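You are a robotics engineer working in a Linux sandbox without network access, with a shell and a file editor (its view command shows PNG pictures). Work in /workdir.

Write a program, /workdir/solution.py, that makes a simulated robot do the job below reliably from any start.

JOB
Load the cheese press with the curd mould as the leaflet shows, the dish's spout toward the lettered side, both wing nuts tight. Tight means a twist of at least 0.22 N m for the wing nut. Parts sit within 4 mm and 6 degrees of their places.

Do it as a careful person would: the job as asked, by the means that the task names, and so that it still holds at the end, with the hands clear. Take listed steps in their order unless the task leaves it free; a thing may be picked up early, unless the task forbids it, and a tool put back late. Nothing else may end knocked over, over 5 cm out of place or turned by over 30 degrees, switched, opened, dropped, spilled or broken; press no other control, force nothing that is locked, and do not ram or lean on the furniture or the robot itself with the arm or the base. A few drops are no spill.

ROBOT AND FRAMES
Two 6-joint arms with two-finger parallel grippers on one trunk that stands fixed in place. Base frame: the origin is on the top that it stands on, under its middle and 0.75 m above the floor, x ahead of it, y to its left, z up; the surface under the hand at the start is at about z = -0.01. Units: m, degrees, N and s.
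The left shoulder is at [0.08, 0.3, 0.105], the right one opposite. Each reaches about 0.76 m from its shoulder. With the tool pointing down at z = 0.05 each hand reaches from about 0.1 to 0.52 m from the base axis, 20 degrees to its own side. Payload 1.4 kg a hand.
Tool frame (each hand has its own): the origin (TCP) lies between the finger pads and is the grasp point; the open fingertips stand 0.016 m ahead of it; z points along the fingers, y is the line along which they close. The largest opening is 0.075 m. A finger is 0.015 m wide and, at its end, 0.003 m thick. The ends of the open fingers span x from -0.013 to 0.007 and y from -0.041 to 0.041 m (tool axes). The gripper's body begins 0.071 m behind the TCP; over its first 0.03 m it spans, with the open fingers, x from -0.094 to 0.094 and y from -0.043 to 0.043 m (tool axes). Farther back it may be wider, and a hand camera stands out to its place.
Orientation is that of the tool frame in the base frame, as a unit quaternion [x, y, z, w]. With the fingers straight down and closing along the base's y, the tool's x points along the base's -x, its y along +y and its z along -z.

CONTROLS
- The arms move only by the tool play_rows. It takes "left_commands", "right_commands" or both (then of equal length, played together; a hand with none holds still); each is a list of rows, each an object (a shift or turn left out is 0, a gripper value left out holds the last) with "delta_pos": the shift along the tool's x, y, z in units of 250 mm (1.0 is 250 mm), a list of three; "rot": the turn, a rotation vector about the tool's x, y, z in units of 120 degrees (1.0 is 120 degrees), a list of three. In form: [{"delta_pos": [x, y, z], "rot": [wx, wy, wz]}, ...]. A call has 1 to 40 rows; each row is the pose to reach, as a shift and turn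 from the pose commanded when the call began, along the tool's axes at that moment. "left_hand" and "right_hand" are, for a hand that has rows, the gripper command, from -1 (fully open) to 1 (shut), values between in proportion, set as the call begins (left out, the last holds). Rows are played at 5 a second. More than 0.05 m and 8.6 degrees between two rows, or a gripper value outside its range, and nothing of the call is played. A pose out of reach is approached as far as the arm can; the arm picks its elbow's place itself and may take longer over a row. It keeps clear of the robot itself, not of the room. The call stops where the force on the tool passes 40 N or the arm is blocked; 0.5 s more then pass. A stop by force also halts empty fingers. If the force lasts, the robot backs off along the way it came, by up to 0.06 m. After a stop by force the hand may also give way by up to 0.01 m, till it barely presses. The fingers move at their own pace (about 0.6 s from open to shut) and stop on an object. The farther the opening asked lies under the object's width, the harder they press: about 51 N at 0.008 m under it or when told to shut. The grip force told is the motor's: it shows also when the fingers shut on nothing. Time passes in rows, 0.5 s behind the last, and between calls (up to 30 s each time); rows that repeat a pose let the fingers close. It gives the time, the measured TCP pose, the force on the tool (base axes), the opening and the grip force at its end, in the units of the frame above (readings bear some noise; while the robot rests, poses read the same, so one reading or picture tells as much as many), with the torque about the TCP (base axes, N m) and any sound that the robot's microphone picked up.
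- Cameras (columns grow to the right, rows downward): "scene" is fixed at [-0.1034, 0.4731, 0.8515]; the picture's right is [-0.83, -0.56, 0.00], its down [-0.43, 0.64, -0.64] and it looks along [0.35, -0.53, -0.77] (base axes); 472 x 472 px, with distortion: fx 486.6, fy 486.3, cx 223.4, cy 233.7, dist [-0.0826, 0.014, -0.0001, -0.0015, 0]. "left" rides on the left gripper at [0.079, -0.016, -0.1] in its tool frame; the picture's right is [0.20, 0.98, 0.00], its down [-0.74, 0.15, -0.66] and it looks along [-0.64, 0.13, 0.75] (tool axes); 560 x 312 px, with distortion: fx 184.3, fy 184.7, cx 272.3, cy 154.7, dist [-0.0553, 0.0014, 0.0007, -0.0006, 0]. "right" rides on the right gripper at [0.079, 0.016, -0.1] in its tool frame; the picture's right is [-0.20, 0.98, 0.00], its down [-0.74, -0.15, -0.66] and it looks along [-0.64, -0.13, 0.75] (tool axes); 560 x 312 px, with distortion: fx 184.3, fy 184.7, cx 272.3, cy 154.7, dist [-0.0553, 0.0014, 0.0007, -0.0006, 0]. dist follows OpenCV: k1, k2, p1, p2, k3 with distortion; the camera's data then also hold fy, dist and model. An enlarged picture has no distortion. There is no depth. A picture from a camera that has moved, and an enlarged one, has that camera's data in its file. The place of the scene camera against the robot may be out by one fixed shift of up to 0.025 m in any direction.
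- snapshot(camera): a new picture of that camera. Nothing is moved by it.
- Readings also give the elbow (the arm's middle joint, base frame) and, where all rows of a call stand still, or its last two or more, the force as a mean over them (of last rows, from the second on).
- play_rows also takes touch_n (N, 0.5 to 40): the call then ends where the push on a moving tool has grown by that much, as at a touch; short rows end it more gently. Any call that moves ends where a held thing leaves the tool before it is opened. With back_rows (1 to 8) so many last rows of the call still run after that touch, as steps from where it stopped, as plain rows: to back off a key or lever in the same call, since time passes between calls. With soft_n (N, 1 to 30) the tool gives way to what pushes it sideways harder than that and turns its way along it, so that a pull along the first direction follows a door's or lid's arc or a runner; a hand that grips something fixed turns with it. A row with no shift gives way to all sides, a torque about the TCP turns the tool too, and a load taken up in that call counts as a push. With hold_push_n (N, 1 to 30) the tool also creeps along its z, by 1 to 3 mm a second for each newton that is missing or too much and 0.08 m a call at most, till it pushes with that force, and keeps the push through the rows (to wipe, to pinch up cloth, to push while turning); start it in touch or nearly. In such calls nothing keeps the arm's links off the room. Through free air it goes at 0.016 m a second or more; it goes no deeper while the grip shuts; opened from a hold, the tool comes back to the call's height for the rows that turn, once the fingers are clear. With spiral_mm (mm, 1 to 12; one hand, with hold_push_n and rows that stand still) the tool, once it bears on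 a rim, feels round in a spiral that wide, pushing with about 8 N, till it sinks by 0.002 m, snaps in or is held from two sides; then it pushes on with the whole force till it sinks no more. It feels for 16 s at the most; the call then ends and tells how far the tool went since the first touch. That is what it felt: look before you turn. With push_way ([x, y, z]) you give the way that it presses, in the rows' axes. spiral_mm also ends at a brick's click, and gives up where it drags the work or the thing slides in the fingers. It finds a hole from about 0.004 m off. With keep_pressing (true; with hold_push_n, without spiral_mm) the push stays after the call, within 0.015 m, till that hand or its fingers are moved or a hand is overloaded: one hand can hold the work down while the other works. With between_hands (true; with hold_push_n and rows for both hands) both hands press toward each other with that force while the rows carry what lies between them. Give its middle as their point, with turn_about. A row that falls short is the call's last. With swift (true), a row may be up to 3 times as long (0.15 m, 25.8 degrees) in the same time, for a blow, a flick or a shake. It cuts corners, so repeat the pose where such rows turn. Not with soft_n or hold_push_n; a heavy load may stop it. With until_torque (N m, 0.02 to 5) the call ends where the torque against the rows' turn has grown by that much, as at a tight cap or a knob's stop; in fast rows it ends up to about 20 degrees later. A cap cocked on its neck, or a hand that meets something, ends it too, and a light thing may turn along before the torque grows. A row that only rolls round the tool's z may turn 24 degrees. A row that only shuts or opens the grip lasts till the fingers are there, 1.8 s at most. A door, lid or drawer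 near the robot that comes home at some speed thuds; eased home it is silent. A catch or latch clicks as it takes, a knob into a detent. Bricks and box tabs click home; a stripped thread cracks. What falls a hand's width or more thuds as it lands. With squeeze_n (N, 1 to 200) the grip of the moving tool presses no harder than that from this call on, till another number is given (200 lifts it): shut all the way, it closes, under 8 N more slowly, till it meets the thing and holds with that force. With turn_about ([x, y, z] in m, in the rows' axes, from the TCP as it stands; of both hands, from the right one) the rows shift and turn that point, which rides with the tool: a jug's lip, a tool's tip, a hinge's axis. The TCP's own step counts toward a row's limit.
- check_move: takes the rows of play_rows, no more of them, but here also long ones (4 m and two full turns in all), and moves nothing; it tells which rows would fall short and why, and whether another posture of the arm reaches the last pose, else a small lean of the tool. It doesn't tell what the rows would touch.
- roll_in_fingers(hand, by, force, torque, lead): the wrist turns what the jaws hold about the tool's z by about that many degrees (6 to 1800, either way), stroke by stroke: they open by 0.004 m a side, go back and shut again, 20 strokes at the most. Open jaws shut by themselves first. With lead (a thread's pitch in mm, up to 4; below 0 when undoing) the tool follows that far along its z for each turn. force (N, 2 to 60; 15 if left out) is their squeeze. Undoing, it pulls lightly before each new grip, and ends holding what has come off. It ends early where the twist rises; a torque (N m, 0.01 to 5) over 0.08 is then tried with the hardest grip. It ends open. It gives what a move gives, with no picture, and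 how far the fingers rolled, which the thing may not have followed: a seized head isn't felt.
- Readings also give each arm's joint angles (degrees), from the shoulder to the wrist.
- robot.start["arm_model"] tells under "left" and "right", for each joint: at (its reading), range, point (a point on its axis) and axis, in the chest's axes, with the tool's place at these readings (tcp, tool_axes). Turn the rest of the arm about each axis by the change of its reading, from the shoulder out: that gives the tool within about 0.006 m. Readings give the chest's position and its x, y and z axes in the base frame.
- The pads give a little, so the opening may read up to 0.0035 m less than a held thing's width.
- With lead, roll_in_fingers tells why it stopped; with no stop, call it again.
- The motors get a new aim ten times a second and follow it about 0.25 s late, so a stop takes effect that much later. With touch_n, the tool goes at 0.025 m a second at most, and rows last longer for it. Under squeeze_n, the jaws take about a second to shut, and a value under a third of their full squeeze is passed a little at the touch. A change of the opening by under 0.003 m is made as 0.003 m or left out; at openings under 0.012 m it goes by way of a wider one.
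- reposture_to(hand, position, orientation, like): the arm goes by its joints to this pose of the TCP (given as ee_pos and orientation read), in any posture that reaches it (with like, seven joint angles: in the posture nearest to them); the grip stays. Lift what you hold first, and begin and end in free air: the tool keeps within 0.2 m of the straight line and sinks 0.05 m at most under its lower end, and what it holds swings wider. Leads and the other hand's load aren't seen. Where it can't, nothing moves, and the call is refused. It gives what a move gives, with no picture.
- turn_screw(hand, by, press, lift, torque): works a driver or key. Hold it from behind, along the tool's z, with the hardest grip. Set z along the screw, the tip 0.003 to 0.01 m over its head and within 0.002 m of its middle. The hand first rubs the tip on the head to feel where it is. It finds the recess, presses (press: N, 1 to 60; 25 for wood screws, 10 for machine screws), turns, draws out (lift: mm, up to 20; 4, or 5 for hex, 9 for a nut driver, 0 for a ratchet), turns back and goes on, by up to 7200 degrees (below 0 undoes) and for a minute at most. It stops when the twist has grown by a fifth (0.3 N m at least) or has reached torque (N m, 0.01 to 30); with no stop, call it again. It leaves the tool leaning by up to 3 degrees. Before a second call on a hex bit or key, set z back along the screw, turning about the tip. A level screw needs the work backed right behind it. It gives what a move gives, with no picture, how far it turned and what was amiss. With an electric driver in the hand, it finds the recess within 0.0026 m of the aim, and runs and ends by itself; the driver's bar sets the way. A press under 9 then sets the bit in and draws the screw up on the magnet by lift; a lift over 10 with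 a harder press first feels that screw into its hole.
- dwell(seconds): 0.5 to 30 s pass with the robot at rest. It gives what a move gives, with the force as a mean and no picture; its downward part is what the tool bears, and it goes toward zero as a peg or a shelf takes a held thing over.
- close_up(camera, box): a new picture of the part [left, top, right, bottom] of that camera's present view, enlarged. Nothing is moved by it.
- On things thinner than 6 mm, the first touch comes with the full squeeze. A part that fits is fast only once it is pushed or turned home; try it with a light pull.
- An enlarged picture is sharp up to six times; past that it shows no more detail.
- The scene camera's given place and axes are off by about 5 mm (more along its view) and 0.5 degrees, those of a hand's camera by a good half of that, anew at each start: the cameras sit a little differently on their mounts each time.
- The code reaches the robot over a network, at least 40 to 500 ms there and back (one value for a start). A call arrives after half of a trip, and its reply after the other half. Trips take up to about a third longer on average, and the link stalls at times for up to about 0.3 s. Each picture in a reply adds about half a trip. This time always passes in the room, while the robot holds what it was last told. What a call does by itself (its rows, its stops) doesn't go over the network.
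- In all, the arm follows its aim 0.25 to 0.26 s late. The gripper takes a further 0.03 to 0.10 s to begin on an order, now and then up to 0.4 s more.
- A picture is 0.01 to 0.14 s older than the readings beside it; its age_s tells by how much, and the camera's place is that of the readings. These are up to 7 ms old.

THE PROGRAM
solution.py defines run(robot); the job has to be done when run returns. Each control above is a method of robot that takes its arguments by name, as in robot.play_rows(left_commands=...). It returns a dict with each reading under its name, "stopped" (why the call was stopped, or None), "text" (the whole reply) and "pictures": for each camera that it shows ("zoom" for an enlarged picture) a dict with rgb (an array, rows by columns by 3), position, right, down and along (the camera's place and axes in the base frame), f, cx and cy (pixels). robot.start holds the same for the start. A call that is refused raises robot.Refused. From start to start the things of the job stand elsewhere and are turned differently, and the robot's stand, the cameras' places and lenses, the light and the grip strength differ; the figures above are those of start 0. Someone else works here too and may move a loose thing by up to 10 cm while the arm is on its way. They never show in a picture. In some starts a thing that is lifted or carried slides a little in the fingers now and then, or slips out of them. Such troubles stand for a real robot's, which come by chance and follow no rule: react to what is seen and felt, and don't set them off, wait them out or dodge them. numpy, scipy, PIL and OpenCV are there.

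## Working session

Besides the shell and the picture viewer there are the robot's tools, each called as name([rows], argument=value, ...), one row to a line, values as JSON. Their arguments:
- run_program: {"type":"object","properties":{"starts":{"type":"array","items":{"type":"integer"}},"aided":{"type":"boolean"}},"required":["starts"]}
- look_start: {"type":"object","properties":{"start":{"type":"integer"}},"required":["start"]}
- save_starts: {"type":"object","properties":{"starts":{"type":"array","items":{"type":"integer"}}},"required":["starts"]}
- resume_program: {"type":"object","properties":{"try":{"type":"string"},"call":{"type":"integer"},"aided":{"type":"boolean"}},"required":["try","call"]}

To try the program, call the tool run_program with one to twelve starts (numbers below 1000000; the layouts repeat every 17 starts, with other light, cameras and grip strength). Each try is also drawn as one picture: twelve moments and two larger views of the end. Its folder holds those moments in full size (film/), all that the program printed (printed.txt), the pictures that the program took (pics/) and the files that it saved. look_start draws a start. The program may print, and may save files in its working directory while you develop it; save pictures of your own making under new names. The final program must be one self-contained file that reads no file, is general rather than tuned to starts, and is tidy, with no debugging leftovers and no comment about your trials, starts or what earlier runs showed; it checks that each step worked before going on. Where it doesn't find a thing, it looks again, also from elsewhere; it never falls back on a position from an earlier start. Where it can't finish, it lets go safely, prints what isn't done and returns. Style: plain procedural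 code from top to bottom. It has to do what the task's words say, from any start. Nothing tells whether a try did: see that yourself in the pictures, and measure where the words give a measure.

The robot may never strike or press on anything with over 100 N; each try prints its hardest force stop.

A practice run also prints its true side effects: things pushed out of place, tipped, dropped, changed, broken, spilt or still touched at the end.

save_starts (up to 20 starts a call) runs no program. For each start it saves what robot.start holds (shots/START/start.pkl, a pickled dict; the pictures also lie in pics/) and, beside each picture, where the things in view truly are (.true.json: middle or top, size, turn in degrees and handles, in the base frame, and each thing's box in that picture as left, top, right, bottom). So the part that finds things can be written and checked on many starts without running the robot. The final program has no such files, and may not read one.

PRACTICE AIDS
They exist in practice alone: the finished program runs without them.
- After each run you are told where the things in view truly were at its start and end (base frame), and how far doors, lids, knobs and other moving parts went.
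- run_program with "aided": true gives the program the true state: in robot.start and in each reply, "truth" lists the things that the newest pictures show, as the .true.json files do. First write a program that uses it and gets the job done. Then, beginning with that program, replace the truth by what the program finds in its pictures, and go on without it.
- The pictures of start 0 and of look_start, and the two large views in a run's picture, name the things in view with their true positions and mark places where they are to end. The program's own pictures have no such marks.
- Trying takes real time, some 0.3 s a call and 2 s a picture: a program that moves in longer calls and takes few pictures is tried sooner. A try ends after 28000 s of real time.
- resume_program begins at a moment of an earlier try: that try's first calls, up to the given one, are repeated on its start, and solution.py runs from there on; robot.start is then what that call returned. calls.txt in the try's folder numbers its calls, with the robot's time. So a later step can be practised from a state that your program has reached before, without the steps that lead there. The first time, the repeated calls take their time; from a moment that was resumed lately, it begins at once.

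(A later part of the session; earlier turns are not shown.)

```bash
cd /workdir && ls && wc -l src/*.py dev/*.py tools/* && cat src/a_geometry.py src/b_shapes.py
```

```text
dev
pics
runs
shots
solution.py
src
start0
tools
   88 src/a_geometry.py
  141 src/b_shapes.py
  223 src/c_vision.py
  111 src/d_kinematics.py
  176 src/e_space.py
  135 src/f_robot.py
  153 src/g_looking.py
  134 src/h_finding.py
   36 dev/base0.py
   29 dev/base1.py
   25 dev/e1.py
    9 dev/e2.py
   30 dev/e3.py
   21 dev/e4.py
   28 dev/e5.py
   45 dev/e6.py
   23 dev/e7.py
   10 dev/log.py
   74 dev/old_d_kinematics.py
    5 tools/build.sh
   67 tools/dbg.py
   50 tools/dim.py
   21 tools/ev_scene.py
   24 tools/fake.py
   38 tools/kin.py
   14 tools/mont.py
    9 tools/sub.py
 1719 total
"""Loads the cheese press: dish, mould, follower, block, bar and two wing nuts.

Every part has a small model of its edges. The scene camera finds the parts on
the table; the hand cameras fit the models again from close by, so that each
grip and each placing is steered by what the hand itself sees.
"""
import cv2
import numpy as np
from scipy.spatial import ConvexHull
from scipy.spatial.transform import Rotation

# ---------------------------------------------------------------- frames

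UP = np.array([0.0, 0.0, 1.0])
DOWN = np.diag([-1.0, 1.0, -1.0, 1.0])


def shift(x=0.0, y=0.0, z=0.0):
    T = np.eye(4)
    T[:3, 3] = x, y, z
    return T


def turn(x=0.0, y=0.0, z=0.0):
    """The frame turned by a rotation vector in degrees."""
    T = np.eye(4)
    T[:3, :3] = cv2.Rodrigues(np.radians([x, y, z]))[0]
    return T


def turns(axis, degrees):
    """A frame for each of the angles, turned about the x, y or z axis (0, 1 or 2)."""
    a = np.radians(degrees)
    T = np.tile(np.eye(4), np.shape(a) + (1, 1))
    i, j = (axis + 1) % 3, (axis + 2) % 3
    T[..., i, i] = T[..., j, j] = np.cos(a)
    T[..., i, j], T[..., j, i] = -np.sin(a), np.sin(a)
    return T


def inv(T):
    U = np.eye(4)
    U[:3, :3] = T[:3, :3].T
    U[:3, 3] = -T[:3, :3].T @ T[:3, 3]
    return U


def carry(T, points):
    return np.asarray(points) @ T[:3, :3].T + T[:3, 3]


def rotvec(T):
    return Rotation.from_matrix(T[:3, :3]).as_rotvec(degrees=True)


def yaw_of(T):
    return np.degrees(np.arctan2(T[1, 0] - T[0, 1], T[0, 0] + T[1, 1]))


def tilt_of(T):
    return np.degrees(np.arccos(np.clip(T[2, 2], -1, 1)))


def upright(T, z=None):
    """The frame T stood level, at height z if given."""
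    return shift(T[0, 3], T[1, 3], T[2, 3] if z is None else z) @ turn(z=yaw_of(T))


def nudged(T, step):
    """T moved about its own origin by a shift (m) and a turn (degrees) in the outer axes."""
    U = turn(*step[3:]) @ T
    U[:3, 3] = T[:3, 3] + step[:3]
    return U


def gap(A, B):
    """The step for nudged() that takes A to B."""
    return np.r_[B[:3, 3] - A[:3, 3], rotvec(B @ inv(A))]


def wrap(angle):
    return (angle + 180) % 360 - 180


def unit(v):
    return v / np.maximum(np.linalg.norm(v, axis=-1, keepdims=True), 1e-12)


# ---------------------------------------------------------------- shapes
# A part's frame lies in the middle of its foot, z up. An edge is a set of rows
# (point, tangent, outward direction, radius, facing, light):
#   radius  above 0 for the axis of a round body whose two contours are meant
#   facing  1 or -1 if it shows only where its outward side faces the eye or faces away
#   light   1 or -1 if the outer or the inner side is known to be the lighter one

BASE_TOP, ROD_TOP, ROD_Y = 0.030, 0.170, 0.095


def ring(r, z, facing=0, light=0, y=0.0, n=None):
    a = np.linspace(0, 2 * np.pi, n or max(16, int(r * 1300)), endpoint=False)
    c, s, o = np.cos(a), np.sin(a), np.zeros(len(a))
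    return np.c_[r * c, y + r * s, o + z, -s, c, o, c, s, o, o, o + facing, o + light]


def line(p, q, out, facing=0, light=0, radius=0.0, pitch=0.005):
    p, q = np.array(p, float), np.array(q, float)
    n = max(3, int(np.linalg.norm(q - p) / pitch))
    points = p + np.outer((np.arange(n) + 0.5) / n, q - p)
    return np.c_[points, np.tile(np.r_[unit(q - p), out, radius, facing, light], (n, 1))]


def tube(p, q, radius, light=0, pitch=0.005):
    return np.vstack([line(p, q, (0, 0, 0), 0, light, s * radius, pitch) for s in (1, -1)])


def oblong(a, b, z, edge, **how):
    """The four sides of a level rectangle with half sides a and b, made by edge()."""
    sides = [((s * a, -b, z), (s * a, b, z), (s, 0, 0)) for s in (1, -1)]
    sides += [((-a, s * b, z), (a, s * b, z), (0, s, 0)) for s in (1, -1)]
    return np.vstack([edge(*(side if edge is line else side[:2]), **how) for side in sides])


def corners(xs, ys, zs):
    return np.array([(x, y, z) for x in xs for y in ys for z in zs], float)


def shape(edges, cans=(), lumps=()):
    """cans are upright tubes (y, inner r, outer r, foot, top), lumps convex sets of points."""
    return dict(edges=np.vstack(edges) if len(edges) else np.zeros((0, 12)), cans=list(cans),
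                lumps=[np.unique(ConvexHull(p).equations.round(6), axis=0) for p in lumps])


def wing_edges():
    corner = [(0.0135, 0.003), (0.0215, 0.013), (0.0215, 0.018), (0.019, 0.0225), (0.0145, 0.0235), (0.009, 0.015)]
    edges = []
    for s in (1, -1):
        for (r0, z0), (r1, z1) in zip(corner, corner[1:]):
            edges.append(tube((s * (r0 - 0.001), 0, z0), (s * (r1 - 0.001), 0, z1), 0.002, pitch=0.002))
    return edges


def board_edges():
    corner = carry(BOARD, [(0, -0.21, 0), (0, -0.21, 0.297), (0, 0.21, 0.297), (0, 0.21, 0)])
    return [line(p, q, unit(p + q - 2 * corner.mean(0)), pitch=0.008) for p, q in zip(corner, np.roll(corner, 1, 0))]


RODS = (ROD_Y, -ROD_Y)
BOARD = shift(z=0.008) @ turn(y=30.5)
SPOUT = [line((0.060, s * y, 0.020), (0.088, s * y, 0.020), (0, s, 0), light=k, pitch=0.002)
         for s in (1, -1) for y, k in ((0.011, -1), (0.009, 1))]
SHAPES = dict(
    leaflet=shape(board_edges(), [], [carry(BOARD, corners((0.001, 0.01), (-0.21, 0.21), (0, 0.297)))]),
    press=shape(
        [oblong(0.067, 0.127, 0.027, tube, radius=0.003),
         oblong(0.069, 0.129, 0.029, line, facing=1, light=-1, pitch=0.012),
         ring(0.066, 0.034, -1), ring(0.0592, 0.034, 1), ring(0.0592, 0.030, -1, -1), ring(0.066, 0.030, 1, 1)]
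        + [ring(0.0085, 0.032, y=y) for y in RODS]
        + [tube((0, y, 0.04), (0, y, 0.168), 0.004) for y in RODS]
        + [ring(0.003, ROD_TOP, light=-1, y=y) for y in RODS],
        [(y, 0, 0.0038, 0.03, 0.169) for y in RODS],
        [corners((-0.068, 0.068), (-0.128, 0.128), (0, 0.0285))]),
    dish=shape(
        [ring(0.058, 0.020, light=-1), ring(0.0562, 0.020, light=1), ring(0.0445, 0.0025, -1, -1),
         ring(0.045, 0.007, -1, 1), ring(0.058, 0.0025, 1)] + SPOUT,
        [(0, 0.0565, 0.0578, 0, 0.0197), (0, 0, 0.0578, 0, 0.002)],
        [corners((0.058, 0.088), (-0.0105, 0.0105), (0.011, 0.019))]),
    mould=shape(
        [ring(0.0425, 0.080, light=-1), ring(0.040, 0.080, light=1), ring(0.0425, 0.001, 1),
         tube((0, 0, 0.004), (0, 0, 0.078), 0.0425)],
        [(0, 0.0403, 0.0422, 0, 0.0797), (0, 0, 0.0422, 0, 0.052)]),
    follower=shape(
        [ring(0.038, 0.008, light=0), ring(0.038, 0.0015, 1), ring(0.009, 0.028, light=-1),
         ring(0.011, 0.008, 1, 1), tube((0, 0, 0.010), (0, 0, 0.026), 0.011, 1, 0.003)],
        [(0, 0, 0.0377, 0, 0.0077), (0, 0, 0.0107, 0, 0.026)]),
    block=shape(
        [ring(0.0237, 0.050, n=60), ring(0.024, 0.0005, 1, n=60), tube((0, 0, 0.002), (0, 0, 0.048), 0.024, pitch=0.003)],
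        [(0, 0, 0.0235, 0, 0.0495)]),
    bar=shape(
        [oblong(0.019, 0.120, 0.018, line, light=0, pitch=0.004), oblong(0.019, 0.120, 0.0, line, facing=1, pitch=0.008)]
        + [ring(0.005, 0.018, light=1, y=y, n=20) for y in RODS],
        [], [corners((-0.0187, 0.0187), (-0.1197, 0.1197), (0, 0.0177))]),
    nut=shape(
        [ring(0.0042, 0.013, light=1, n=24), ring(0.0078, 0.013, light=-1, n=24), ring(0.012, 0.002, -1, n=32),
         ring(0.012, 0.0, 1, n=32)] + wing_edges(),
        [(0, 0, 0.0076, 0, 0.0127), (0, 0, 0.0117, 0, 0.0017)],
        [np.array([(s * r, y, z) for y in (-0.0015, 0.0015) for r, z in
                   ((0.008, 0.003), (0.013, 0.003), (0.0205, 0.013), (0.019, 0.0215), (0.0145, 0.0225), (0.008, 0.013))])
         for s in (1, -1)]))


def outline(body, eye):
    """Points, tangents, outward directions and light sides of the edges as seen from eye."""
    e = body['edges']
    P, along, out = e[:, :3].copy(), e[:, 3:6], e[:, 6:9].copy()
    k = e[:, 9] != 0
    sight = eye - P[k]
    sight -= along[k] * np.sum(sight * along[k], 1, keepdims=True)
    lean = np.minimum(np.abs(e[k, 9:10]) / np.linalg.norm(sight, axis=1, keepdims=True), 0.99)
    out[k] = np.sign(e[k, 9:10]) * np.cross(along[k], unit(sight)) * np.sqrt(1 - lean ** 2) + unit(sight) * lean
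    P[k] += np.abs(e[k, 9:10]) * out[k]
    shown = e[:, 10] * np.sum(out * (eye - P), 1) >= 0
    shown &= ~hidden(body, eye, P)
    return P[shown], along[shown], out[shown], e[shown, 11]


def hidden(body, eye, P):
    """Which of the points P the body hides from eye (all in the body's frame)."""
    ray = eye - P
    ray = np.where(np.abs(ray) < 1e-9, 1e-9, ray)
    result = np.zeros(len(P), bool)
    for y, inner, outer, foot, top in body['cans']:
        slab = np.sort([(foot - P[:, 2]) / ray[:, 2], (top - P[:, 2]) / ray[:, 2]], axis=0)
        off = P[:, :2] - (0, y)
        a = np.sum(ray[:, :2] ** 2, 1)
        mid = -np.sum(off * ray[:, :2], 1) / a
        miss = np.sum(off ** 2, 1) / a - mid ** 2
        wide, narrow = (np.sqrt(np.maximum(r * r / a - miss, 0)) for r in (outer, inner))
        first = np.maximum(np.maximum(slab[0], mid - wide), 0)
        last = np.minimum(np.minimum(slab[1], mid + wide), 1)
        result |= (first < last) & ((first < mid - narrow) | (last > mid + narrow))
    for planes in body['lumps']:
        rate = ray @ planes[:, :3].T
        cut = -(P @ planes[:, :3].T + planes[:, 3]) / np.where(np.abs(rate) < 1e-12, 1e-12, rate)
        first = np.maximum(np.where(rate < 0, cut, 0).max(1), 0)
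        last = np.minimum(np.where(rate >= 0, cut, 1).min(1), 1)
        result |= first < last
    return result
```

```bash
cd /workdir && cat src/c_vision.py src/d_kinematics.py
```

```text
# ---------------------------------------------------------------- pictures

def make_view(picture):
    T = np.eye(4)
    u, _, vt = np.linalg.svd(np.array([picture['right'], picture['down'], picture['along']]).T)
    T[:3, :3], T[:3, 3] = u @ vt, picture['position']
    rgb = np.asarray(picture['rgb'], np.float32) / 255
    lab = cv2.GaussianBlur(cv2.cvtColor(rgb, cv2.COLOR_RGB2LAB), (0, 0), 0.9)
    return dict(T=T, lab=lab, rgb=rgb, f=np.array([picture['f'], picture.get('fy', picture['f'])]),
                centre=np.array([picture['cx'], picture['cy']]), dist=picture.get('dist'), cover=[])


def pixel(view, P):
    q = carry(inv(view['T']), P)
    xy = q[..., :2] / np.maximum(q[..., 2:], 1e-3)
    if view['dist'] is not None:
        r2 = np.minimum(np.sum(xy ** 2, -1, keepdims=True), 5.0)
        xy = xy * (1 + view['dist'][0] * r2 + view['dist'][1] * r2 ** 2)
    return xy * view['f'] + view['centre']


def in_picture(view, uv, border=2):
    h, w = view['lab'].shape[:2]
    return np.all((uv >= border) & (uv < (w - 1 - border, h - 1 - border)), axis=-1)


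def sample(image, uv):
    uv = np.asarray(uv, np.float32)
    return cv2.remap(image, uv[..., 0], uv[..., 1], cv2.INTER_LINEAR, borderMode=cv2.BORDER_REPLICATE)


def traced(view, body, T, others=()):
    """The body's visible edge points at pose T: place, pixel, outward normal in the picture, light side."""
    eye = view['T'][:3, 3]
    P, along, out, light = outline(body, carry(inv(T), eye))
    P, along, out = carry(T, P), along @ T[:3, :3].T, out @ T[:3, :3].T
    uv = pixel(view, P)
    shown = in_picture(view, uv, 4)
    for other, U in list(others) + view['cover']:
        shown &= ~hidden(other, carry(inv(U), eye), carry(inv(U), P))
    way = pixel(view, P + 1e-4 * along) - uv
    normal = unit(way[:, ::-1] * (1, -1))
    normal *= np.sign(np.sum(normal * (pixel(view, P + 1e-4 * out) - uv), 1) + 1e-12)[:, None]
    return P[shown], uv[shown], normal[shown], light[shown]


def edge_profiles(view, uv, normal, light, reach):
    """Across each edge point: where the picture has edges that run the same way, and how clear they are."""
    s = np.arange(-np.ceil(reach) - 1, np.ceil(reach) + 1.1, 1.0)
    spots = uv[:, None] + normal[:, None] * s[:, None]
    side = 1.5 * normal[:, None, ::-1] * (1, -1)
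    a, b, c = (sample(view['lab'], spots + k * side) for k in (-1, 0, 1))
    across = np.gradient(a + b + c, axis=1) / 3
    size = np.linalg.norm(across, axis=2)
    lengthwise = np.linalg.norm(c - a, axis=2) / 3
    clear = size ** 2 / (size ** 2 + 1.5 ** 2 + 3 * lengthwise ** 2) * (0.6 + 0.4 * size / (size + 5))
    clear *= np.where(light[:, None] * across[..., 0] < 0, 0.1, 1.0)
    left, mid, right = size[:, :-2], size[:, 1:-1], size[:, 2:]
    peak = (mid >= left) & (mid > right) & in_picture(view, spots[:, 1:-1], 1)
    where = s[1:-1] + np.clip(0.5 * (right - left) / np.maximum(2 * mid - left - right, 1e-6), -0.5, 0.5)
    return where, clear[:, 1:-1] * peak


def spread_of(across, up, tilt, yaw):
    """The covariance of a pose that may be off by so many m and degrees."""
    return np.diag(np.maximum([across, across, up, tilt, tilt, yaw], 1e-5) ** 2)


def refine(views, body, T, cov, reach=0.006, others=(), anchor=None):
    """Fits the body's edges to the pictures from pose T on; cov tells how far it may be from anchor.

    Gives the pose, the share of its edges that were found, and the information
    that the pictures hold on the pose.
    """
    anchor = T if anchor is None else anchor
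    prior = np.linalg.inv(cov)
    share, info = 0.0, np.zeros((6, 6))
    for width in np.r_[np.geomspace(reach, 0.0008, 5), 0.0004]:
        rows = []
        for view in views:
            P, uv, normal, light = traced(view, body, T, others)
            if len(P) < 4:
                continue
            rate = np.stack([np.sum((pixel(view, P + 1e-4 * e) - uv) * normal, 1) / 1e-4 for e in np.eye(3)], 1)
            J = np.c_[rate, np.radians(np.cross(P - T[:3, 3], rate))]
            spread = np.maximum(0.5 * width * np.linalg.norm(rate, axis=1), 0.8)
            rows.append((J, spread, *edge_profiles(view, uv, normal, light, min(2.5 * spread.max() + 1, 60))))
        if not rows:
            return T, 0.0, np.zeros((6, 6))
        step, offset = np.zeros(6), gap(anchor, T)
        for _ in range(8):
            info, pull, found = np.zeros((6, 6)), np.zeros(6), []
            for J, spread, where, clear in rows:
                miss = where - (J @ step)[:, None]
                vote = clear * np.exp(-0.5 * (miss / spread[:, None]) ** 2)
                total = vote.sum(1)
                weight = total / (total + 0.3) / (3 * spread ** 2)
                info += J.T @ (J * weight[:, None])
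                pull += J.T @ (weight * np.sum(vote * miss, 1) / (total + 1e-9))
                found.append(np.max(clear * np.exp(-0.5 * (miss / (spread[:, None] + 0.4)) ** 4), 1))
            step += np.linalg.solve(info + prior, pull - prior @ (offset + step))
        T, share = nudged(T, step), float(np.mean(np.concatenate(found)))
    return T, share, info


def agreement(view, body, T, others=(), within=0.001):
    """The share of the body's edges that the picture shows within so much of pose T."""
    _, uv, normal, light = traced(view, body, T, others)
    if len(uv) < 4:
        return 0.0
    reach = max(1.2, within * view['f'][0] / np.linalg.norm(T[:3, 3] - view['T'][:3, 3]))
    where, clear = edge_profiles(view, uv, normal, light, 1.5 * reach)
    return float(np.sum(np.max(clear * np.exp(-0.5 * (where / reach) ** 2), 1)) / (len(uv) + 5))


def slide(view, body, T, span, turns=(0,), others=(), keep=3):
    """The best few poses for the body's edges within span of T, shifted level and turned about the vertical."""
    scale = view['f'][0] / np.linalg.norm(T[:3, 3] - view['T'][:3, 3])
    pitch = max(span / 14, 1.2 / scale)
    lab = cv2.GaussianBlur(view['lab'], (0, 0), max(0.5, 0.25 * pitch * scale))
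    field = cv2.GaussianBlur(edge_field(lab), (0, 0), 0.5 * pitch * scale)
    n = int(np.ceil(span / pitch))
    grid = np.stack(np.meshgrid(*[np.arange(-n, n + 1) * pitch] * 2, [0.0]), -1).reshape(-1, 3)
    tried = []
    for angle in turns:
        U = nudged(T, np.r_[0, 0, 0, 0, 0, angle])
        P, _, normal, light = traced(dict(view, lab=np.empty((10 ** 5, 10 ** 5, 0)), centre=view['centre'] + 5e4), body, U, others)
        if len(P) < 8:
            continue
        P, normal = P[::len(P) // 150 + 1], normal[::len(P) // 150 + 1]
        uv = pixel(view, P + grid[:, None])
        double = np.c_[normal[:, 0] ** 2 - normal[:, 1] ** 2, 2 * normal[:, 0] * normal[:, 1]]
        score = np.mean(np.sum(sample(field, uv) * double, 2) * in_picture(view, uv), 1)
        tried += [(score[k], np.r_[grid[k], 0, 0, angle]) for k in np.argsort(-score)[:40]]
    best = []
    for _, step in sorted(tried, key=lambda t: -t[0]):
        if all(np.linalg.norm(step[:2] - b[:2]) > 2.5 * pitch or abs(step[5] - b[5]) > 12 for b in best):
            best.append(step)
            if len(best) == keep:
                break
    return [nudged(T, step) for step in best]


def edge_field(lab):
    """Thin edges as vectors of twice their direction's angle, so that either light side counts alike."""
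    gx, gy = (cv2.Sobel(lab, cv2.CV_32F, *k, scale=0.125) for k in ((1, 0), (0, 1)))
    field = np.dstack([np.sum(gx * gx - gy * gy, 2), np.sum(2 * gx * gy, 2)])
    power = np.sum(gx * gx + gy * gy, 2)
    return field / (power + cv2.GaussianBlur(power, (0, 0), 3) + 1.0)[..., None]


def plan_view(view, z, pitch):
    """The picture as seen from straight above, true for things at height z, and each cell's place."""
    X, Y = np.meshgrid(np.arange(-0.15, 0.80, pitch), np.arange(-0.92, 0.92, pitch))
    P = np.dstack([X, Y, np.full_like(X, z)])
    uv = pixel(view, P)
    seen = in_picture(view, uv) & (carry(inv(view['T']), P)[..., 2] > 0.03)
    scale = view['f'][0] / abs(view['T'][2, 3] - z)
    return sample(cv2.GaussianBlur(view['lab'], (0, 0), max(0.3, 0.25 * pitch * scale)), uv), seen, P


def likeness(kind, lab):
    """From 0 to 1, how well colours suit the part's top."""
    L, a, b = lab[..., 0], lab[..., 1], lab[..., 2]
    chroma = np.hypot(a, b)
    if kind == 'follower':
        return np.clip((-b - 10) / 12, 0, 1)
    if kind == 'nut':
        return np.clip((b - 16) / 16, 0, 1) * np.clip((b - a) / 12, 0, 1)
    if kind in ('dish', 'mould'):
        return np.clip((L - 25) / 25, 0, 1) * np.clip((38 - chroma) / 14, 0, 1) * np.clip((b + 25) / 10, 0, 1)
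    if kind == 'block':
        return np.clip((a + b + 4) / 10, 0, 1)
    return np.clip((a + b - 2) / 12, 0, 1) * np.clip((L - 15) / 15, 0, 1)


# The height of each part's clearest level outline, and the turns that are searched.
OUTLINES = dict(press=(0.030, range(-90, 90, 4)), dish=(0.020, [0]), mould=(0.080, [0]), follower=(0.008, [0]),
                block=(0.050, [0]), bar=(0.018, range(-90, 90, 3)), nut=(0.011, [0]))


def sightings(view, kind, table, count):
    """The likeliest places of a part anywhere on the table, as (score, pose), best first."""
    z, turns = OUTLINES[kind]
    pitch = 0.002 if kind in ('nut', 'block') else 0.003
    lab, seen, P = plan_view(view, table + z, pitch)
    colour = likeness(kind, lab).astype(np.float32)
    if kind == 'nut':
        yellow = np.where(seen, lab[..., 2] + 30 * colour, 0).astype(np.float32)
        spot = yellow - cv2.morphologyEx(yellow, cv2.MORPH_OPEN, np.ones((17, 17), np.uint8))
        best = cv2.GaussianBlur(spot, (0, 0), 3.5) / 40
        angle = np.zeros_like(best)
    else:
        field = cv2.GaussianBlur(edge_field(lab) * seen[..., None], (0, 0), 0.8).astype(np.float32)
        e = SHAPES[kind]['edges']
        e = e[(np.abs(e[:, 2] - z) < 0.0045) & (e[:, 5] == 0)]
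        if kind == 'dish':
            e = e[np.hypot(e[:, 0], e[:, 1]) < 0.059]
        n = int(np.hypot(e[:, 0], e[:, 1]).max() / pitch) + 2
        best, angle = np.zeros(seen.shape, np.float32), np.zeros(seen.shape)
        for a in turns:
            R = turn(z=a)
            cells = np.round(carry(R, e[:, :3]) / pitch).astype(int) + n
            across = 2 * (np.arctan2(e[:, 4], e[:, 3]) + np.radians(a + 90))
            score = 0
            for k, part in enumerate((np.cos(across), np.sin(across))):
                kernel = np.zeros((2 * n + 1, 2 * n + 1), np.float32)
                np.add.at(kernel, (cells[:, 1], cells[:, 0]), part / len(e))
                score = score + cv2.filter2D(field[..., k], -1, kernel, borderType=cv2.BORDER_CONSTANT)
            angle[score > best] = a
            best = np.maximum(best, score)
        best = 3 * best * (0.2 + 0.8 * cv2.blur(colour, (9, 9)))
    best = best * seen * (np.hypot(P[..., 0] - 0.06, np.abs(P[..., 1]) - 0.3) < 0.70)
    found = []
    for _ in range(count):
        k = np.unravel_index(np.argmax(best), best.shape)
        if best[k] <= 0:
            break
        found.append((float(best[k]), shift(P[k][0], P[k][1], table) @ turn(z=angle[k])))
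        best[np.linalg.norm(P - P[k], axis=2) < 0.035] = 0
    return found


# ---------------------------------------------------------------- the arms' reach
# The world's frame is the scene camera's, with the table at z = 0. ERRORS holds
# what is known of the robot's place in it, and for each arm of the shift and the
# joint offsets in its readings; every fit in a hand camera's picture improves it.

HANDS = ('left', 'right')
ARMS = {}
ERRORS = {}


def learn_arms(start):
    """Takes the link lengths and joint ranges from the robot's own model."""
    of_arm = [0.005, 0.005, 0.003, 0.8, 0.7, 1.3, 2.6, 1.7, 2.5]
    causes = np.diag(np.r_[0.014, 0.014, 0.004, of_arm, of_arm])
    for hand, side, first in zip(HANDS, (1, -1), (3, 12)):
        model = start['arm_model'][hand]
        point = np.array(model['point']) + start['chest position']
        tcp = np.array(model['tcp']) + start['chest position']
        axes, bend_axis = np.array(model['tool_axes']), np.array(model['axis'][5])
        wrist = point[5] + bend_axis * ((point[6] - point[5]) @ bend_axis)
        fore = point[4] - point[3]
        ARMS[hand] = dict(
            foot=point[0, :2], shoulder=(np.linalg.norm(point[1, :2] - point[0, :2]), point[1, 2]),
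            upper=np.linalg.norm(point[3] - point[1]), fore=np.linalg.norm(fore),
            crank=np.degrees(np.arctan2(np.hypot(*fore[:2]), fore[2])) - model['at'][1] - model['at'][3],
            link=np.linalg.norm(wrist - point[4]), wrist=axes @ (wrist - tcp),
            range=np.array(model['range'])[[0, 1, 3, 4, 5, 6]].T, side=side,
            shift=slice(first, first + 3), offsets=slice(first + 3, first + 9))
        # Straight ahead of the shoulder, the readings place the fingertips well in spite of the offsets.
        arm, ahead = ARMS[hand], joints(hand, shift(0.38, 0.3 * side, 0.1) @ DOWN)
        levers = links(hand, ahead + np.eye(6))[1][:, :3, 3] - links(hand, ahead)[1][:3, 3]
        causes[arm['shift']] -= levers.T @ causes[arm['offsets']]
    ERRORS.update(mean=np.r_[0, 0, 0.005, np.zeros(18)], cov=causes @ causes.T)


def links(hand, q):
    """The places of shoulder, elbow and both wrist joints, and the tool's pose, in the robot's frame."""
    arm = ARMS[hand]
    side, q = arm['side'], np.asarray(q, float)
    swing = np.radians(-side * q[..., :1])
    out = np.concatenate([np.cos(swing), np.sin(swing), 0 * swing], -1)
    places = [np.r_[arm['foot'], arm['shoulder'][1]] + arm['shoulder'][0] * out]
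    slopes = np.cumsum(q[..., 1:4], -1) + (0, arm['crank'], 0)
    for k, length in enumerate((arm['upper'], arm['fore'], arm['link'])):
        slope = np.radians(slopes[..., k:k + 1])
        places.append(places[-1] + length * (out * np.sin(slope) + UP * np.cos(slope)))
    T = turns(2, -side * q[..., 0]) @ turns(1, slopes[..., 2]) @ turns(0, side * (90 - q[..., 4])) @ turns(2, -side * q[..., 5])
    T[..., :3, 3] = places[-1] - T[..., :3, :3] @ arm['wrist']
    return np.stack(places, -2), T


def joints(hand, T):
    """The joint angles for tool poses T in the robot's frame."""
    arm = ARMS[hand]
    W = T[..., :3, :3] @ arm['wrist'] + T[..., :3, 3]
    away = W[..., :2] - arm['foot']
    radius = np.linalg.norm(away, axis=-1)
    out = np.concatenate([away / radius[..., None], 0 * W[..., :1]], -1)
    across = np.cross(UP, out)
    x, y, z = (T[..., :3, k] for k in range(3))
    pitch = np.arctan2(np.sum(z * out, -1), z[..., 2]) % (2 * np.pi)
    bend = np.arcsin(np.clip(np.sum(z * across, -1), -1, 1))
    roll = np.arctan2(np.sum(x * across, -1), np.sum(y * across, -1))
    r = radius - arm['link'] * np.sin(pitch) - arm['shoulder'][0]
    h = W[..., 2] - arm['link'] * np.cos(pitch) - arm['shoulder'][1]
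    a, b = arm['upper'], arm['fore']
    stretch = (r * r + h * h - a * a - b * b) / (2 * a * b)
    elbow = np.arccos(np.clip(stretch, -1, 1))
    lift = np.arctan2(r, h) - np.arctan2(b * np.sin(elbow), a + b * np.cos(elbow))
    side, crank = arm['side'], np.radians(arm['crank'])
    return np.degrees(np.stack([-side * np.arctan2(out[..., 1], out[..., 0]), lift, elbow - crank,
                                pitch - lift - elbow + crank, np.pi / 2 + side * bend, -side * roll], -1))


def stand(hand=None, errors=None):
    """The robot's frame in the world, or that of an arm's readings."""
    errors = ERRORS['mean'] if errors is None else errors
    return shift(*errors[:3] + (errors[ARMS[hand]['shift']] if hand else 0))


def tool(hand, q=None, errors=None):
    """Where the tool truly is in the world at the joint readings q (the present ones if left out)."""
    errors = ERRORS['mean'] if errors is None else errors
    q = ARMS[hand]['q'] if q is None else q
    return stand(hand, errors) @ links(hand, q + errors[ARMS[hand]['offsets']])[1]


def angles(hand, T):
    """The joint readings at which the tool is at the world poses T."""
    return joints(hand, inv(stand(hand)) @ T) - ERRORS['mean'][ARMS[hand]['offsets']]


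def spare(hand, q):
    """By how many degrees the joints stay within their ranges, and short of a stretched elbow."""
    low, high = ARMS[hand]['range']
    return np.minimum(q - low - (0, 0, 8, 0, 0, 0), high - q).min(-1)


def bearing(hand, p):
    away = np.asarray(p)[..., :2] - ARMS[hand]['foot'] - ERRORS['mean'][:2]
    return np.degrees(np.arctan2(away[..., 1], away[..., 0]))


def leaned(hand, T, about=None, room=3.0):
    """The joint readings for T, tipped outward about a point as far as the wrist needs to reach it."""
    about = T[:3, 3] if about is None else about
    way = turn(z=bearing(hand, carry(T, ARMS[hand]['wrist'])))
    q = angles(hand, shift(*about) @ way @ turns(1, -np.arange(0, 60.1, 0.5)) @ inv(way) @ shift(*-about) @ T)
    return q[np.argmax(np.minimum(spare(hand, q * (0, 1, 1, 1, 1, 0)), room))]
```

```bash
cd /workdir && cat src/e_space.py src/f_robot.py
```

```text
# ---------------------------------------------------------------- room to move
# A solid is a frame and an upright prism in it: the half sides a and b of its
# plan, the radius by which that is rounded outward, and its height.

THINGS = {}
BULK = dict(
    press=[(shift(), 0.07, 0.13, 0, 0.034), (shift(), 0.012, 0.155, 0, 0.008)]
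    + [(shift(y=y), 0, 0, 0.004, ROD_TOP) for y in RODS],
    dish=[(shift(), 0, 0, 0.058, 0.02), (shift(0.073, 0, 0.011), 0.015, 0.011, 0, 0.009)],
    mould=[(shift(), 0, 0, 0.0425, 0.08)],
    follower=[(shift(), 0, 0, 0.038, 0.008), (shift(), 0, 0, 0.011, 0.028)],
    block=[(shift(), 0, 0, 0.024, 0.05)],
    bar=[(shift(), 0.019, 0.12, 0, 0.018)],
    nut=[(shift(), 0, 0, 0.012, 0.013), (shift(z=0.003), 0.0195, 0, 0.002, 0.0205)],
    leaflet=[(BOARD @ shift(0.03), 0.035, 0.215, 0, 0.3), (shift(0.095), 0.1, 0.215, 0, 0.01)])
CLUTTER = (shift(), 2, 2, 0, 0.08)  # as high as any loose part, wherever it may have been put


def kind_of(name):
    return name.split()[-1]


def beam(p, q, radius):
    """A round solid from p to q."""
    z = unit(np.subtract(q, p))
    x = unit(np.cross(z, (0.1, 1.0, 0.01)))
    T = shift(*p)
    T[:3, :3] = np.c_[x, np.cross(z, x), z]
    return T, 0, 0, radius, np.linalg.norm(np.subtract(q, p))


def arm_beams(hand, q=None):
    q = ARMS[hand]['q'] if q is None else q
    places = carry(stand(hand), links(hand, q + ERRORS['mean'][ARMS[hand]['offsets']])[0])
    ends = carry(tool(hand, q), [(-0.044, 0, -0.2), (-0.044, 0, -0.09), (-0.02, 0, -0.03), (-0.09, 0, -0.078),
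                                 (0.005, 0, -0.078), (0.1, 0, -0.11)])
    return [beam(places[0], places[1], 0.045), beam(places[1] + 0.02 * UP, places[2], 0.05),
            beam(places[2], places[3], 0.045), beam(ends[0], ends[1], 0.04), beam(ends[1], ends[2], 0.05),
            beam(ends[3], ends[4], 0.045), beam(ends[1], ends[5], 0.015)]


def fixtures():
    """The camera's pole and the arms' feet."""
    here = stand()
    found = [(here @ shift(z=-0.01), 0, 0, 0.058, 0.055), beam(*carry(here, [(0, 0, 0), (-0.01, 0, 0.12)]), 0.04),
             beam(*carry(here, [(0, 0, 0.05), (-0.1, 0, 0.6)]), 0.035)]
    for hand in HANDS:
        foot = here @ shift(*ARMS[hand]['foot'], -0.01)
        found += [(foot, 0.037, 0.1, 0, 0.028), (foot, 0, 0, 0.048, 0.15)]
    return found


def solids(hand=None, skip=()):
    """Everything that the hand must keep clear of, but for the things in skip."""
    found = fixtures() + [beam for other in HANDS if hand not in (None, other) for beam in arm_beams(other)]
    if 'table' not in skip:
        found.append((shift(z=-0.1), 2, 2, 0, 0.1))
    for name, T in THINGS.items():
        if name not in skip:
            found += [(T @ frame, *sizes) for frame, *sizes in BULK[kind_of(name)]]
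    return found


def distance(P, obstacles):
    """How far each of the points lies outside the solids."""
    result = np.full(P.shape[:-1], 1.0, np.float32)
    P = P.astype(np.float32)
    for T, a, b, radius, height in obstacles:
        U = inv(T).astype(np.float32)
        x, y, z = (P @ U[k, :3] + U[k, 3] for k in range(3))
        x, y = np.abs(x) - a, np.abs(y) - b
        side = np.hypot(np.maximum(x, 0), np.maximum(y, 0)) + np.minimum(np.maximum(x, y), 0) - radius
        end = np.maximum(-z, z - height)
        result = np.minimum(result, np.hypot(np.maximum(side, 0), np.maximum(end, 0)) + np.minimum(np.maximum(side, end), 0))
    return result


def finger_balls(opening):
    half = [(0.0005, 0.0015, 0.012, 0.004), (0.002, 0.002, 0.002, 0.005), (-0.009, 0.001, 0.001, 0.005),
            (0.001, 0.003, -0.013, 0.007), (-0.02, 0.002, -0.014, 0.006), (-0.002, 0.006, -0.031, 0.01),
            (-0.033, 0.003, -0.031, 0.008), (-0.006, 0.011, -0.052, 0.014), (-0.05, 0.003, -0.049, 0.01),
            (-0.075, 0.003, -0.058, 0.01)]
    return np.array([(x, s * (opening / 2 + y), z, r) for x, y, z, r in half for s in (1, -1)])


def body_balls(hand):
    eye = ARMS[hand]['mount'][:3, 3]
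    return np.array([(x, y, -0.077, 0.014) for x in np.linspace(-0.082, -0.005, 5) for y in (-0.031, -0.01, 0.01, 0.031)]
                    + [(-0.045, 0, z, 0.033) for z in (-0.11, -0.14, -0.17)]
                    + [(x, eye[1] * (x + 0.02) / 0.1, -0.113, 0.012) for x in (-0.005, 0.015, 0.035, 0.055, 0.072)]
                    + [(0.088, eye[1], -0.11, 0.02)])


def skin(kind, T):
    """Points, as balls without a radius, all over a part at pose T."""
    points = []
    for frame, a, b, radius, height in BULK[kind]:
        plan = np.array([(u, v) for u in np.linspace(-a - radius, a + radius, int((a + radius) / 0.011) + 2)
                         for v in np.linspace(-b - radius, b + radius, int((b + radius) / 0.011) + 2)])
        core = np.clip(plan, (-a, -b), (a, b))
        plan = core + unit(plan - core) * np.minimum(np.linalg.norm(plan - core, axis=1, keepdims=True), radius)
        points += [carry(frame, np.c_[plan, np.full(len(plan), z)]) for z in np.linspace(0, height, int(height / 0.04) + 2)]
    points = carry(T, np.vstack(points))
    return np.c_[points, np.zeros(len(points))]


def ball_room(T, balls, obstacles):
    """For each tool pose T, the least room that the balls riding on it leave."""
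    P = balls[:, :3] @ np.swapaxes(T[..., :3, :3], -1, -2) + T[..., None, :3, 3]
    return (distance(P, obstacles) - balls[:, 3]).min(-1)


def arm_room(hand, q, obstacles):
    """For each row of joint readings, the least room around the gripper's body and the arm's links."""
    places = carry(stand(hand), links(hand, q + ERRORS['mean'][ARMS[hand]['offsets']])[0])
    shoulder, elbow, wrist, bend = (places[..., k:k + 1, :] for k in range(4))
    T, balls = tool(hand, q), body_balls(hand)
    motor = bend + 0.06 * unit(np.cross(T[..., None, :3, 2], np.cross(bend - wrist, wrist - elbow)))
    on_links = np.concatenate([elbow + (wrist - elbow) * np.linspace(0, 1, 6)[:, None], bend, motor], -2)
    P = balls[:, :3] @ np.swapaxes(T[..., :3, :3], -1, -2) + T[..., None, :3, 3]
    upper = elbow - shoulder
    nearest = shoulder + upper * np.clip(np.sum((P - shoulder) * upper, -1) / ARMS[hand]['upper'] ** 2, 0, 1)[..., None]
    own = np.linalg.norm(P - nearest, axis=-1) - balls[:, 3] - 0.04
    return np.min([ball_room(T, balls, obstacles), own.min(-1), distance(on_links, obstacles).min(-1) - 0.038], 0)


def paced(hand, path, pace):
    """The path of joint angles with steps put in, so that none is longer than pace times a plain row."""
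    rows = [path[0]]
    for a, b in zip(path, path[1:]):
        T = links(hand, np.linspace(a, b, 5))[1]
        shifts = np.linalg.norm(np.diff(T[:, :3, 3], axis=0), axis=1)
        turned = np.degrees(np.linalg.norm(np.diff(T[:, :3, :3], axis=0), axis=(1, 2))) / np.sqrt(2)
        count = 4 * max(shifts.max() / 0.03, turned.max() / 5.4, np.abs(b - a).max() / 32) / pace
        rows += list(np.linspace(a, b, max(1, int(np.ceil(count))) + 1)[1:])
    return np.array(rows)


def route(hand, goal, margin=0.025):
    """The shortest of some ways to the joint readings goal that keep clear of everything, or None."""
    arm = ARMS[hand]
    balls, obstacles = finger_balls(arm['opening']), solids(hand, [arm['load']])
    if arm['load']:
        balls = np.vstack([balls, skin(kind_of(arm['load']), arm['hold'])])
    else:
        obstacles.append(CLUTTER)

    def room(q):
        return np.minimum(ball_room(tool(hand, q), balls, obstacles), arm_room(hand, q, obstacles))

    def displaced(q, height, outward=0.0):
        T = tool(hand, q)
        way = turn(z=bearing(hand, T[:3, 3]))[:3, 0]
        return leaned(hand, shift(*(outward * way + max(height - T[2, 3], 0) * UP)) @ T)

    ends = np.array([arm['q'], goal])
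    ways = [ends]
    for height in np.arange(tool(hand, ends)[:, 2, 3].min() + 0.03, 0.36, 0.03):
        first, last = (displaced(q, height) for q in ends)
        ways += [[ends[0], first, goal], [ends[0], last, goal], [ends[0], first, last, goal]]
        for outward in (-0.14, -0.07, 0.07):
            a, b = (displaced(first + (last - first) * share, height, outward) for share in (0.2, 0.8))
            ways += [[ends[0], first, a, b, last, goal], [ends[0], a, b, goal]]
    ways = [paced(hand, np.array(way), 0.6) for way in ways if spare(hand, np.array(way)[1:-1]).min(initial=9) > 2]
    at_ends, best, most = room(ends) - 0.002, None, -0.6 * margin
    for way in sorted(ways, key=len):
        steps = np.arange(len(way))
        need = np.minimum(np.minimum(at_ends[0] + 0.002 * steps, at_ends[1] + 0.002 * steps[::-1]), margin)
        over = np.min(room(way) - need)
        if over > most:
            best, most = way[1:], over
        if over >= 0:
            break
    return best


# ---------------------------------------------------------------- moving

NOW = {}
FRICTION = np.array([0.5, 0.85, 0.95, 0.9, 0.65, 0.65])  # degrees by which a joint trails its aim
WIDEST = 0.075


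class Trouble(Exception):
    """A step can't be done."""


def note(reply):
    NOW.update(reply)
    for hand in HANDS:
        T = shift(*NOW[hand + '_ee_pos'])
        T[:3, :3] = Rotation.from_quat(NOW[hand + '_orientation']).as_matrix()
        ARMS[hand].update(q=joints(hand, T), opening=NOW[hand + '_opening'])
    return reply


def loosen(hand, degrees):
    """Lets the joints' offsets drift a little, as they do with posture and load."""
    k = np.arange(21)[ARMS[hand]['offsets']]
    ERRORS['cov'][k, k] += (degrees * np.array([0.5, 0.5, 0.7, 1, 1, 1])) ** 2


def play(robot, hand, aims, **how):
    """Plays joint aims as rows; False if the robot stopped short."""
    arm = ARMS[hand]
    for first in range(0, len(aims), 40):
        part = aims[first:first + 40]
        steps = inv(links(hand, arm['aim'])[1]) @ links(hand, part)[1]
        rows = [dict(delta_pos=(T[:3, 3] / 0.25).tolist(), rot=(rotvec(T) / 120).tolist()) for T in steps]
        before = arm['q']
        reply = note(robot.play_rows(**{hand + '_commands': rows}, **how))
        loosen(hand, min(0.06 * np.sqrt(np.abs(arm['q'] - before).max()), 0.4))
        if reply['stopped']:
            arm['aim'] = arm['q'] + arm['lead']
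            return False
        arm['aim'] = part[-1]
    return True


def in_range(hand, q):
    low, high = ARMS[hand]['range']
    return np.clip(q, low + 1.2, high - 1.2)


def drive(robot, hand, path, pace=1.0, free=True, **how):
    """Takes the arm through a path of joint readings, each joint's aim leading it by its friction.

    In free air, some of what it then still trails by is taken for sag and made up for from there on.
    """
    arm = ARMS[hand]
    q = paced(hand, np.vstack([arm['q'], path]), pace)
    aims = [arm['aim']]
    for step, goal in zip(np.diff(q, axis=0), q[1:]):
        arm['lead'] = np.clip(arm['lead'] + 8 * step, -FRICTION, FRICTION)
        aims.append(in_range(hand, goal + arm['lead'] + arm['sag']))
    done = play(robot, hand, paced(hand, np.array(aims + aims[-1:]), 1.5)[1:], **how)
    if done and free:
        arm['sag'] += 0.3 * np.clip(arm['aim'] - arm['q'] - arm['lead'] - arm['sag'], -2, 2)
    return done


def glide(robot, hand, T, pace=0.4, **how):
    """Moves the tool to T in a straight line."""
    here = tool(hand)
    step = gap(here, T)
    count = int(np.linalg.norm(step[:3]) / 0.012 + np.linalg.norm(step[3:]) / 5) + 1
    path = [leaned(hand, nudged(here, step * k / count), room=2.0) for k in range(1, count + 1)]
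    return drive(robot, hand, path, pace, **how)


def ease(robot, hand, goal, free=True, rows=20):
    """A short, exact move: the joints' aims quiver about the goal less and less, which undoes their friction."""
    arm = ARMS[hand]
    k = np.arange(rows)[:, None]
    middle = arm['q'] + (goal - arm['q']) * np.minimum((k + 1) / (0.4 * rows), 1) + arm['sag']
    quiver = FRICTION * (1, 1, -1, 1, 1, 1) * (1.3 - 0.8 * k / rows) * (-1) ** (k // 2)
    aims = in_range(hand, np.vstack([middle + quiver, middle[-1]]))
    arm['lead'] = np.zeros(6)
    done = play(robot, hand, paced(hand, np.vstack([arm['aim'], aims]), 1.5)[1:])
    if done and free:
        arm['sag'] += 0.85 * np.clip(arm['aim'] - arm['q'] - arm['sag'], -1.5, 1.5)
    return done


def settle(robot, hand, T, within=0.001, point=(0, 0, 0.01), tries=4):
    """Corrects the tool's pose till a point that rides on it is within so much of its place; gives the miss."""
    goal = leaned(hand, T, carry(T, point), 2.5)
    T = tool(hand, goal)
    if np.linalg.norm(gap(tool(hand), T)[:3]) > 0.008:
        glide(robot, hand, T)
    for attempt in range(tries + 1):
        off = np.linalg.norm((carry(tool(hand), point) - carry(T, point)) * (1, 1, 0.6))
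        if off < within and np.linalg.norm(gap(tool(hand), T)[3:]) < 0.4 + 600 * within or attempt == tries:
            break
        if not ease(robot, hand, goal):
            break
    return off


def jaws(robot, hand, opening, squeeze=200):
    how = {hand + '_hand': float(np.clip(1 - 2 * opening / WIDEST, -1, 1)), 'squeeze_n': squeeze}
    play(robot, hand, np.tile(ARMS[hand]['aim'], (3, 1)), **how)


def travel(robot, hand, goal, margin=0.025):
    """Goes to the joint readings goal by a clear way, with the other arm out of it."""
    other = HANDS[1 - HANDS.index(hand)]
    if not ARMS[other]['parked'] and goal is not ARMS[hand]['rest']:
        park(robot, other)
    way = route(hand, goal, margin)
    if way is None:
        raise Trouble(f'there is no clear way for the {hand} arm')
    ARMS[hand]['parked'] = False
    return drive(robot, hand, way, 0.8 if ARMS[hand]['load'] else 1.3)


def park(robot, hand):
    if not ARMS[hand]['parked']:
        ARMS[hand]['parked'] = travel(robot, hand, ARMS[hand]['rest'])


def wake(robot):
    """Sets up what is kept of the robot."""
    learn_arms(robot.start)
    note(robot.start)
    THINGS.clear()
    for hand, arm in ARMS.items():
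        arm.update(aim=arm['q'], lead=np.zeros(6), sag=np.zeros(6), load=None, hold=None, parked=False, sighted=False)
    learn_cameras(robot.start)
```

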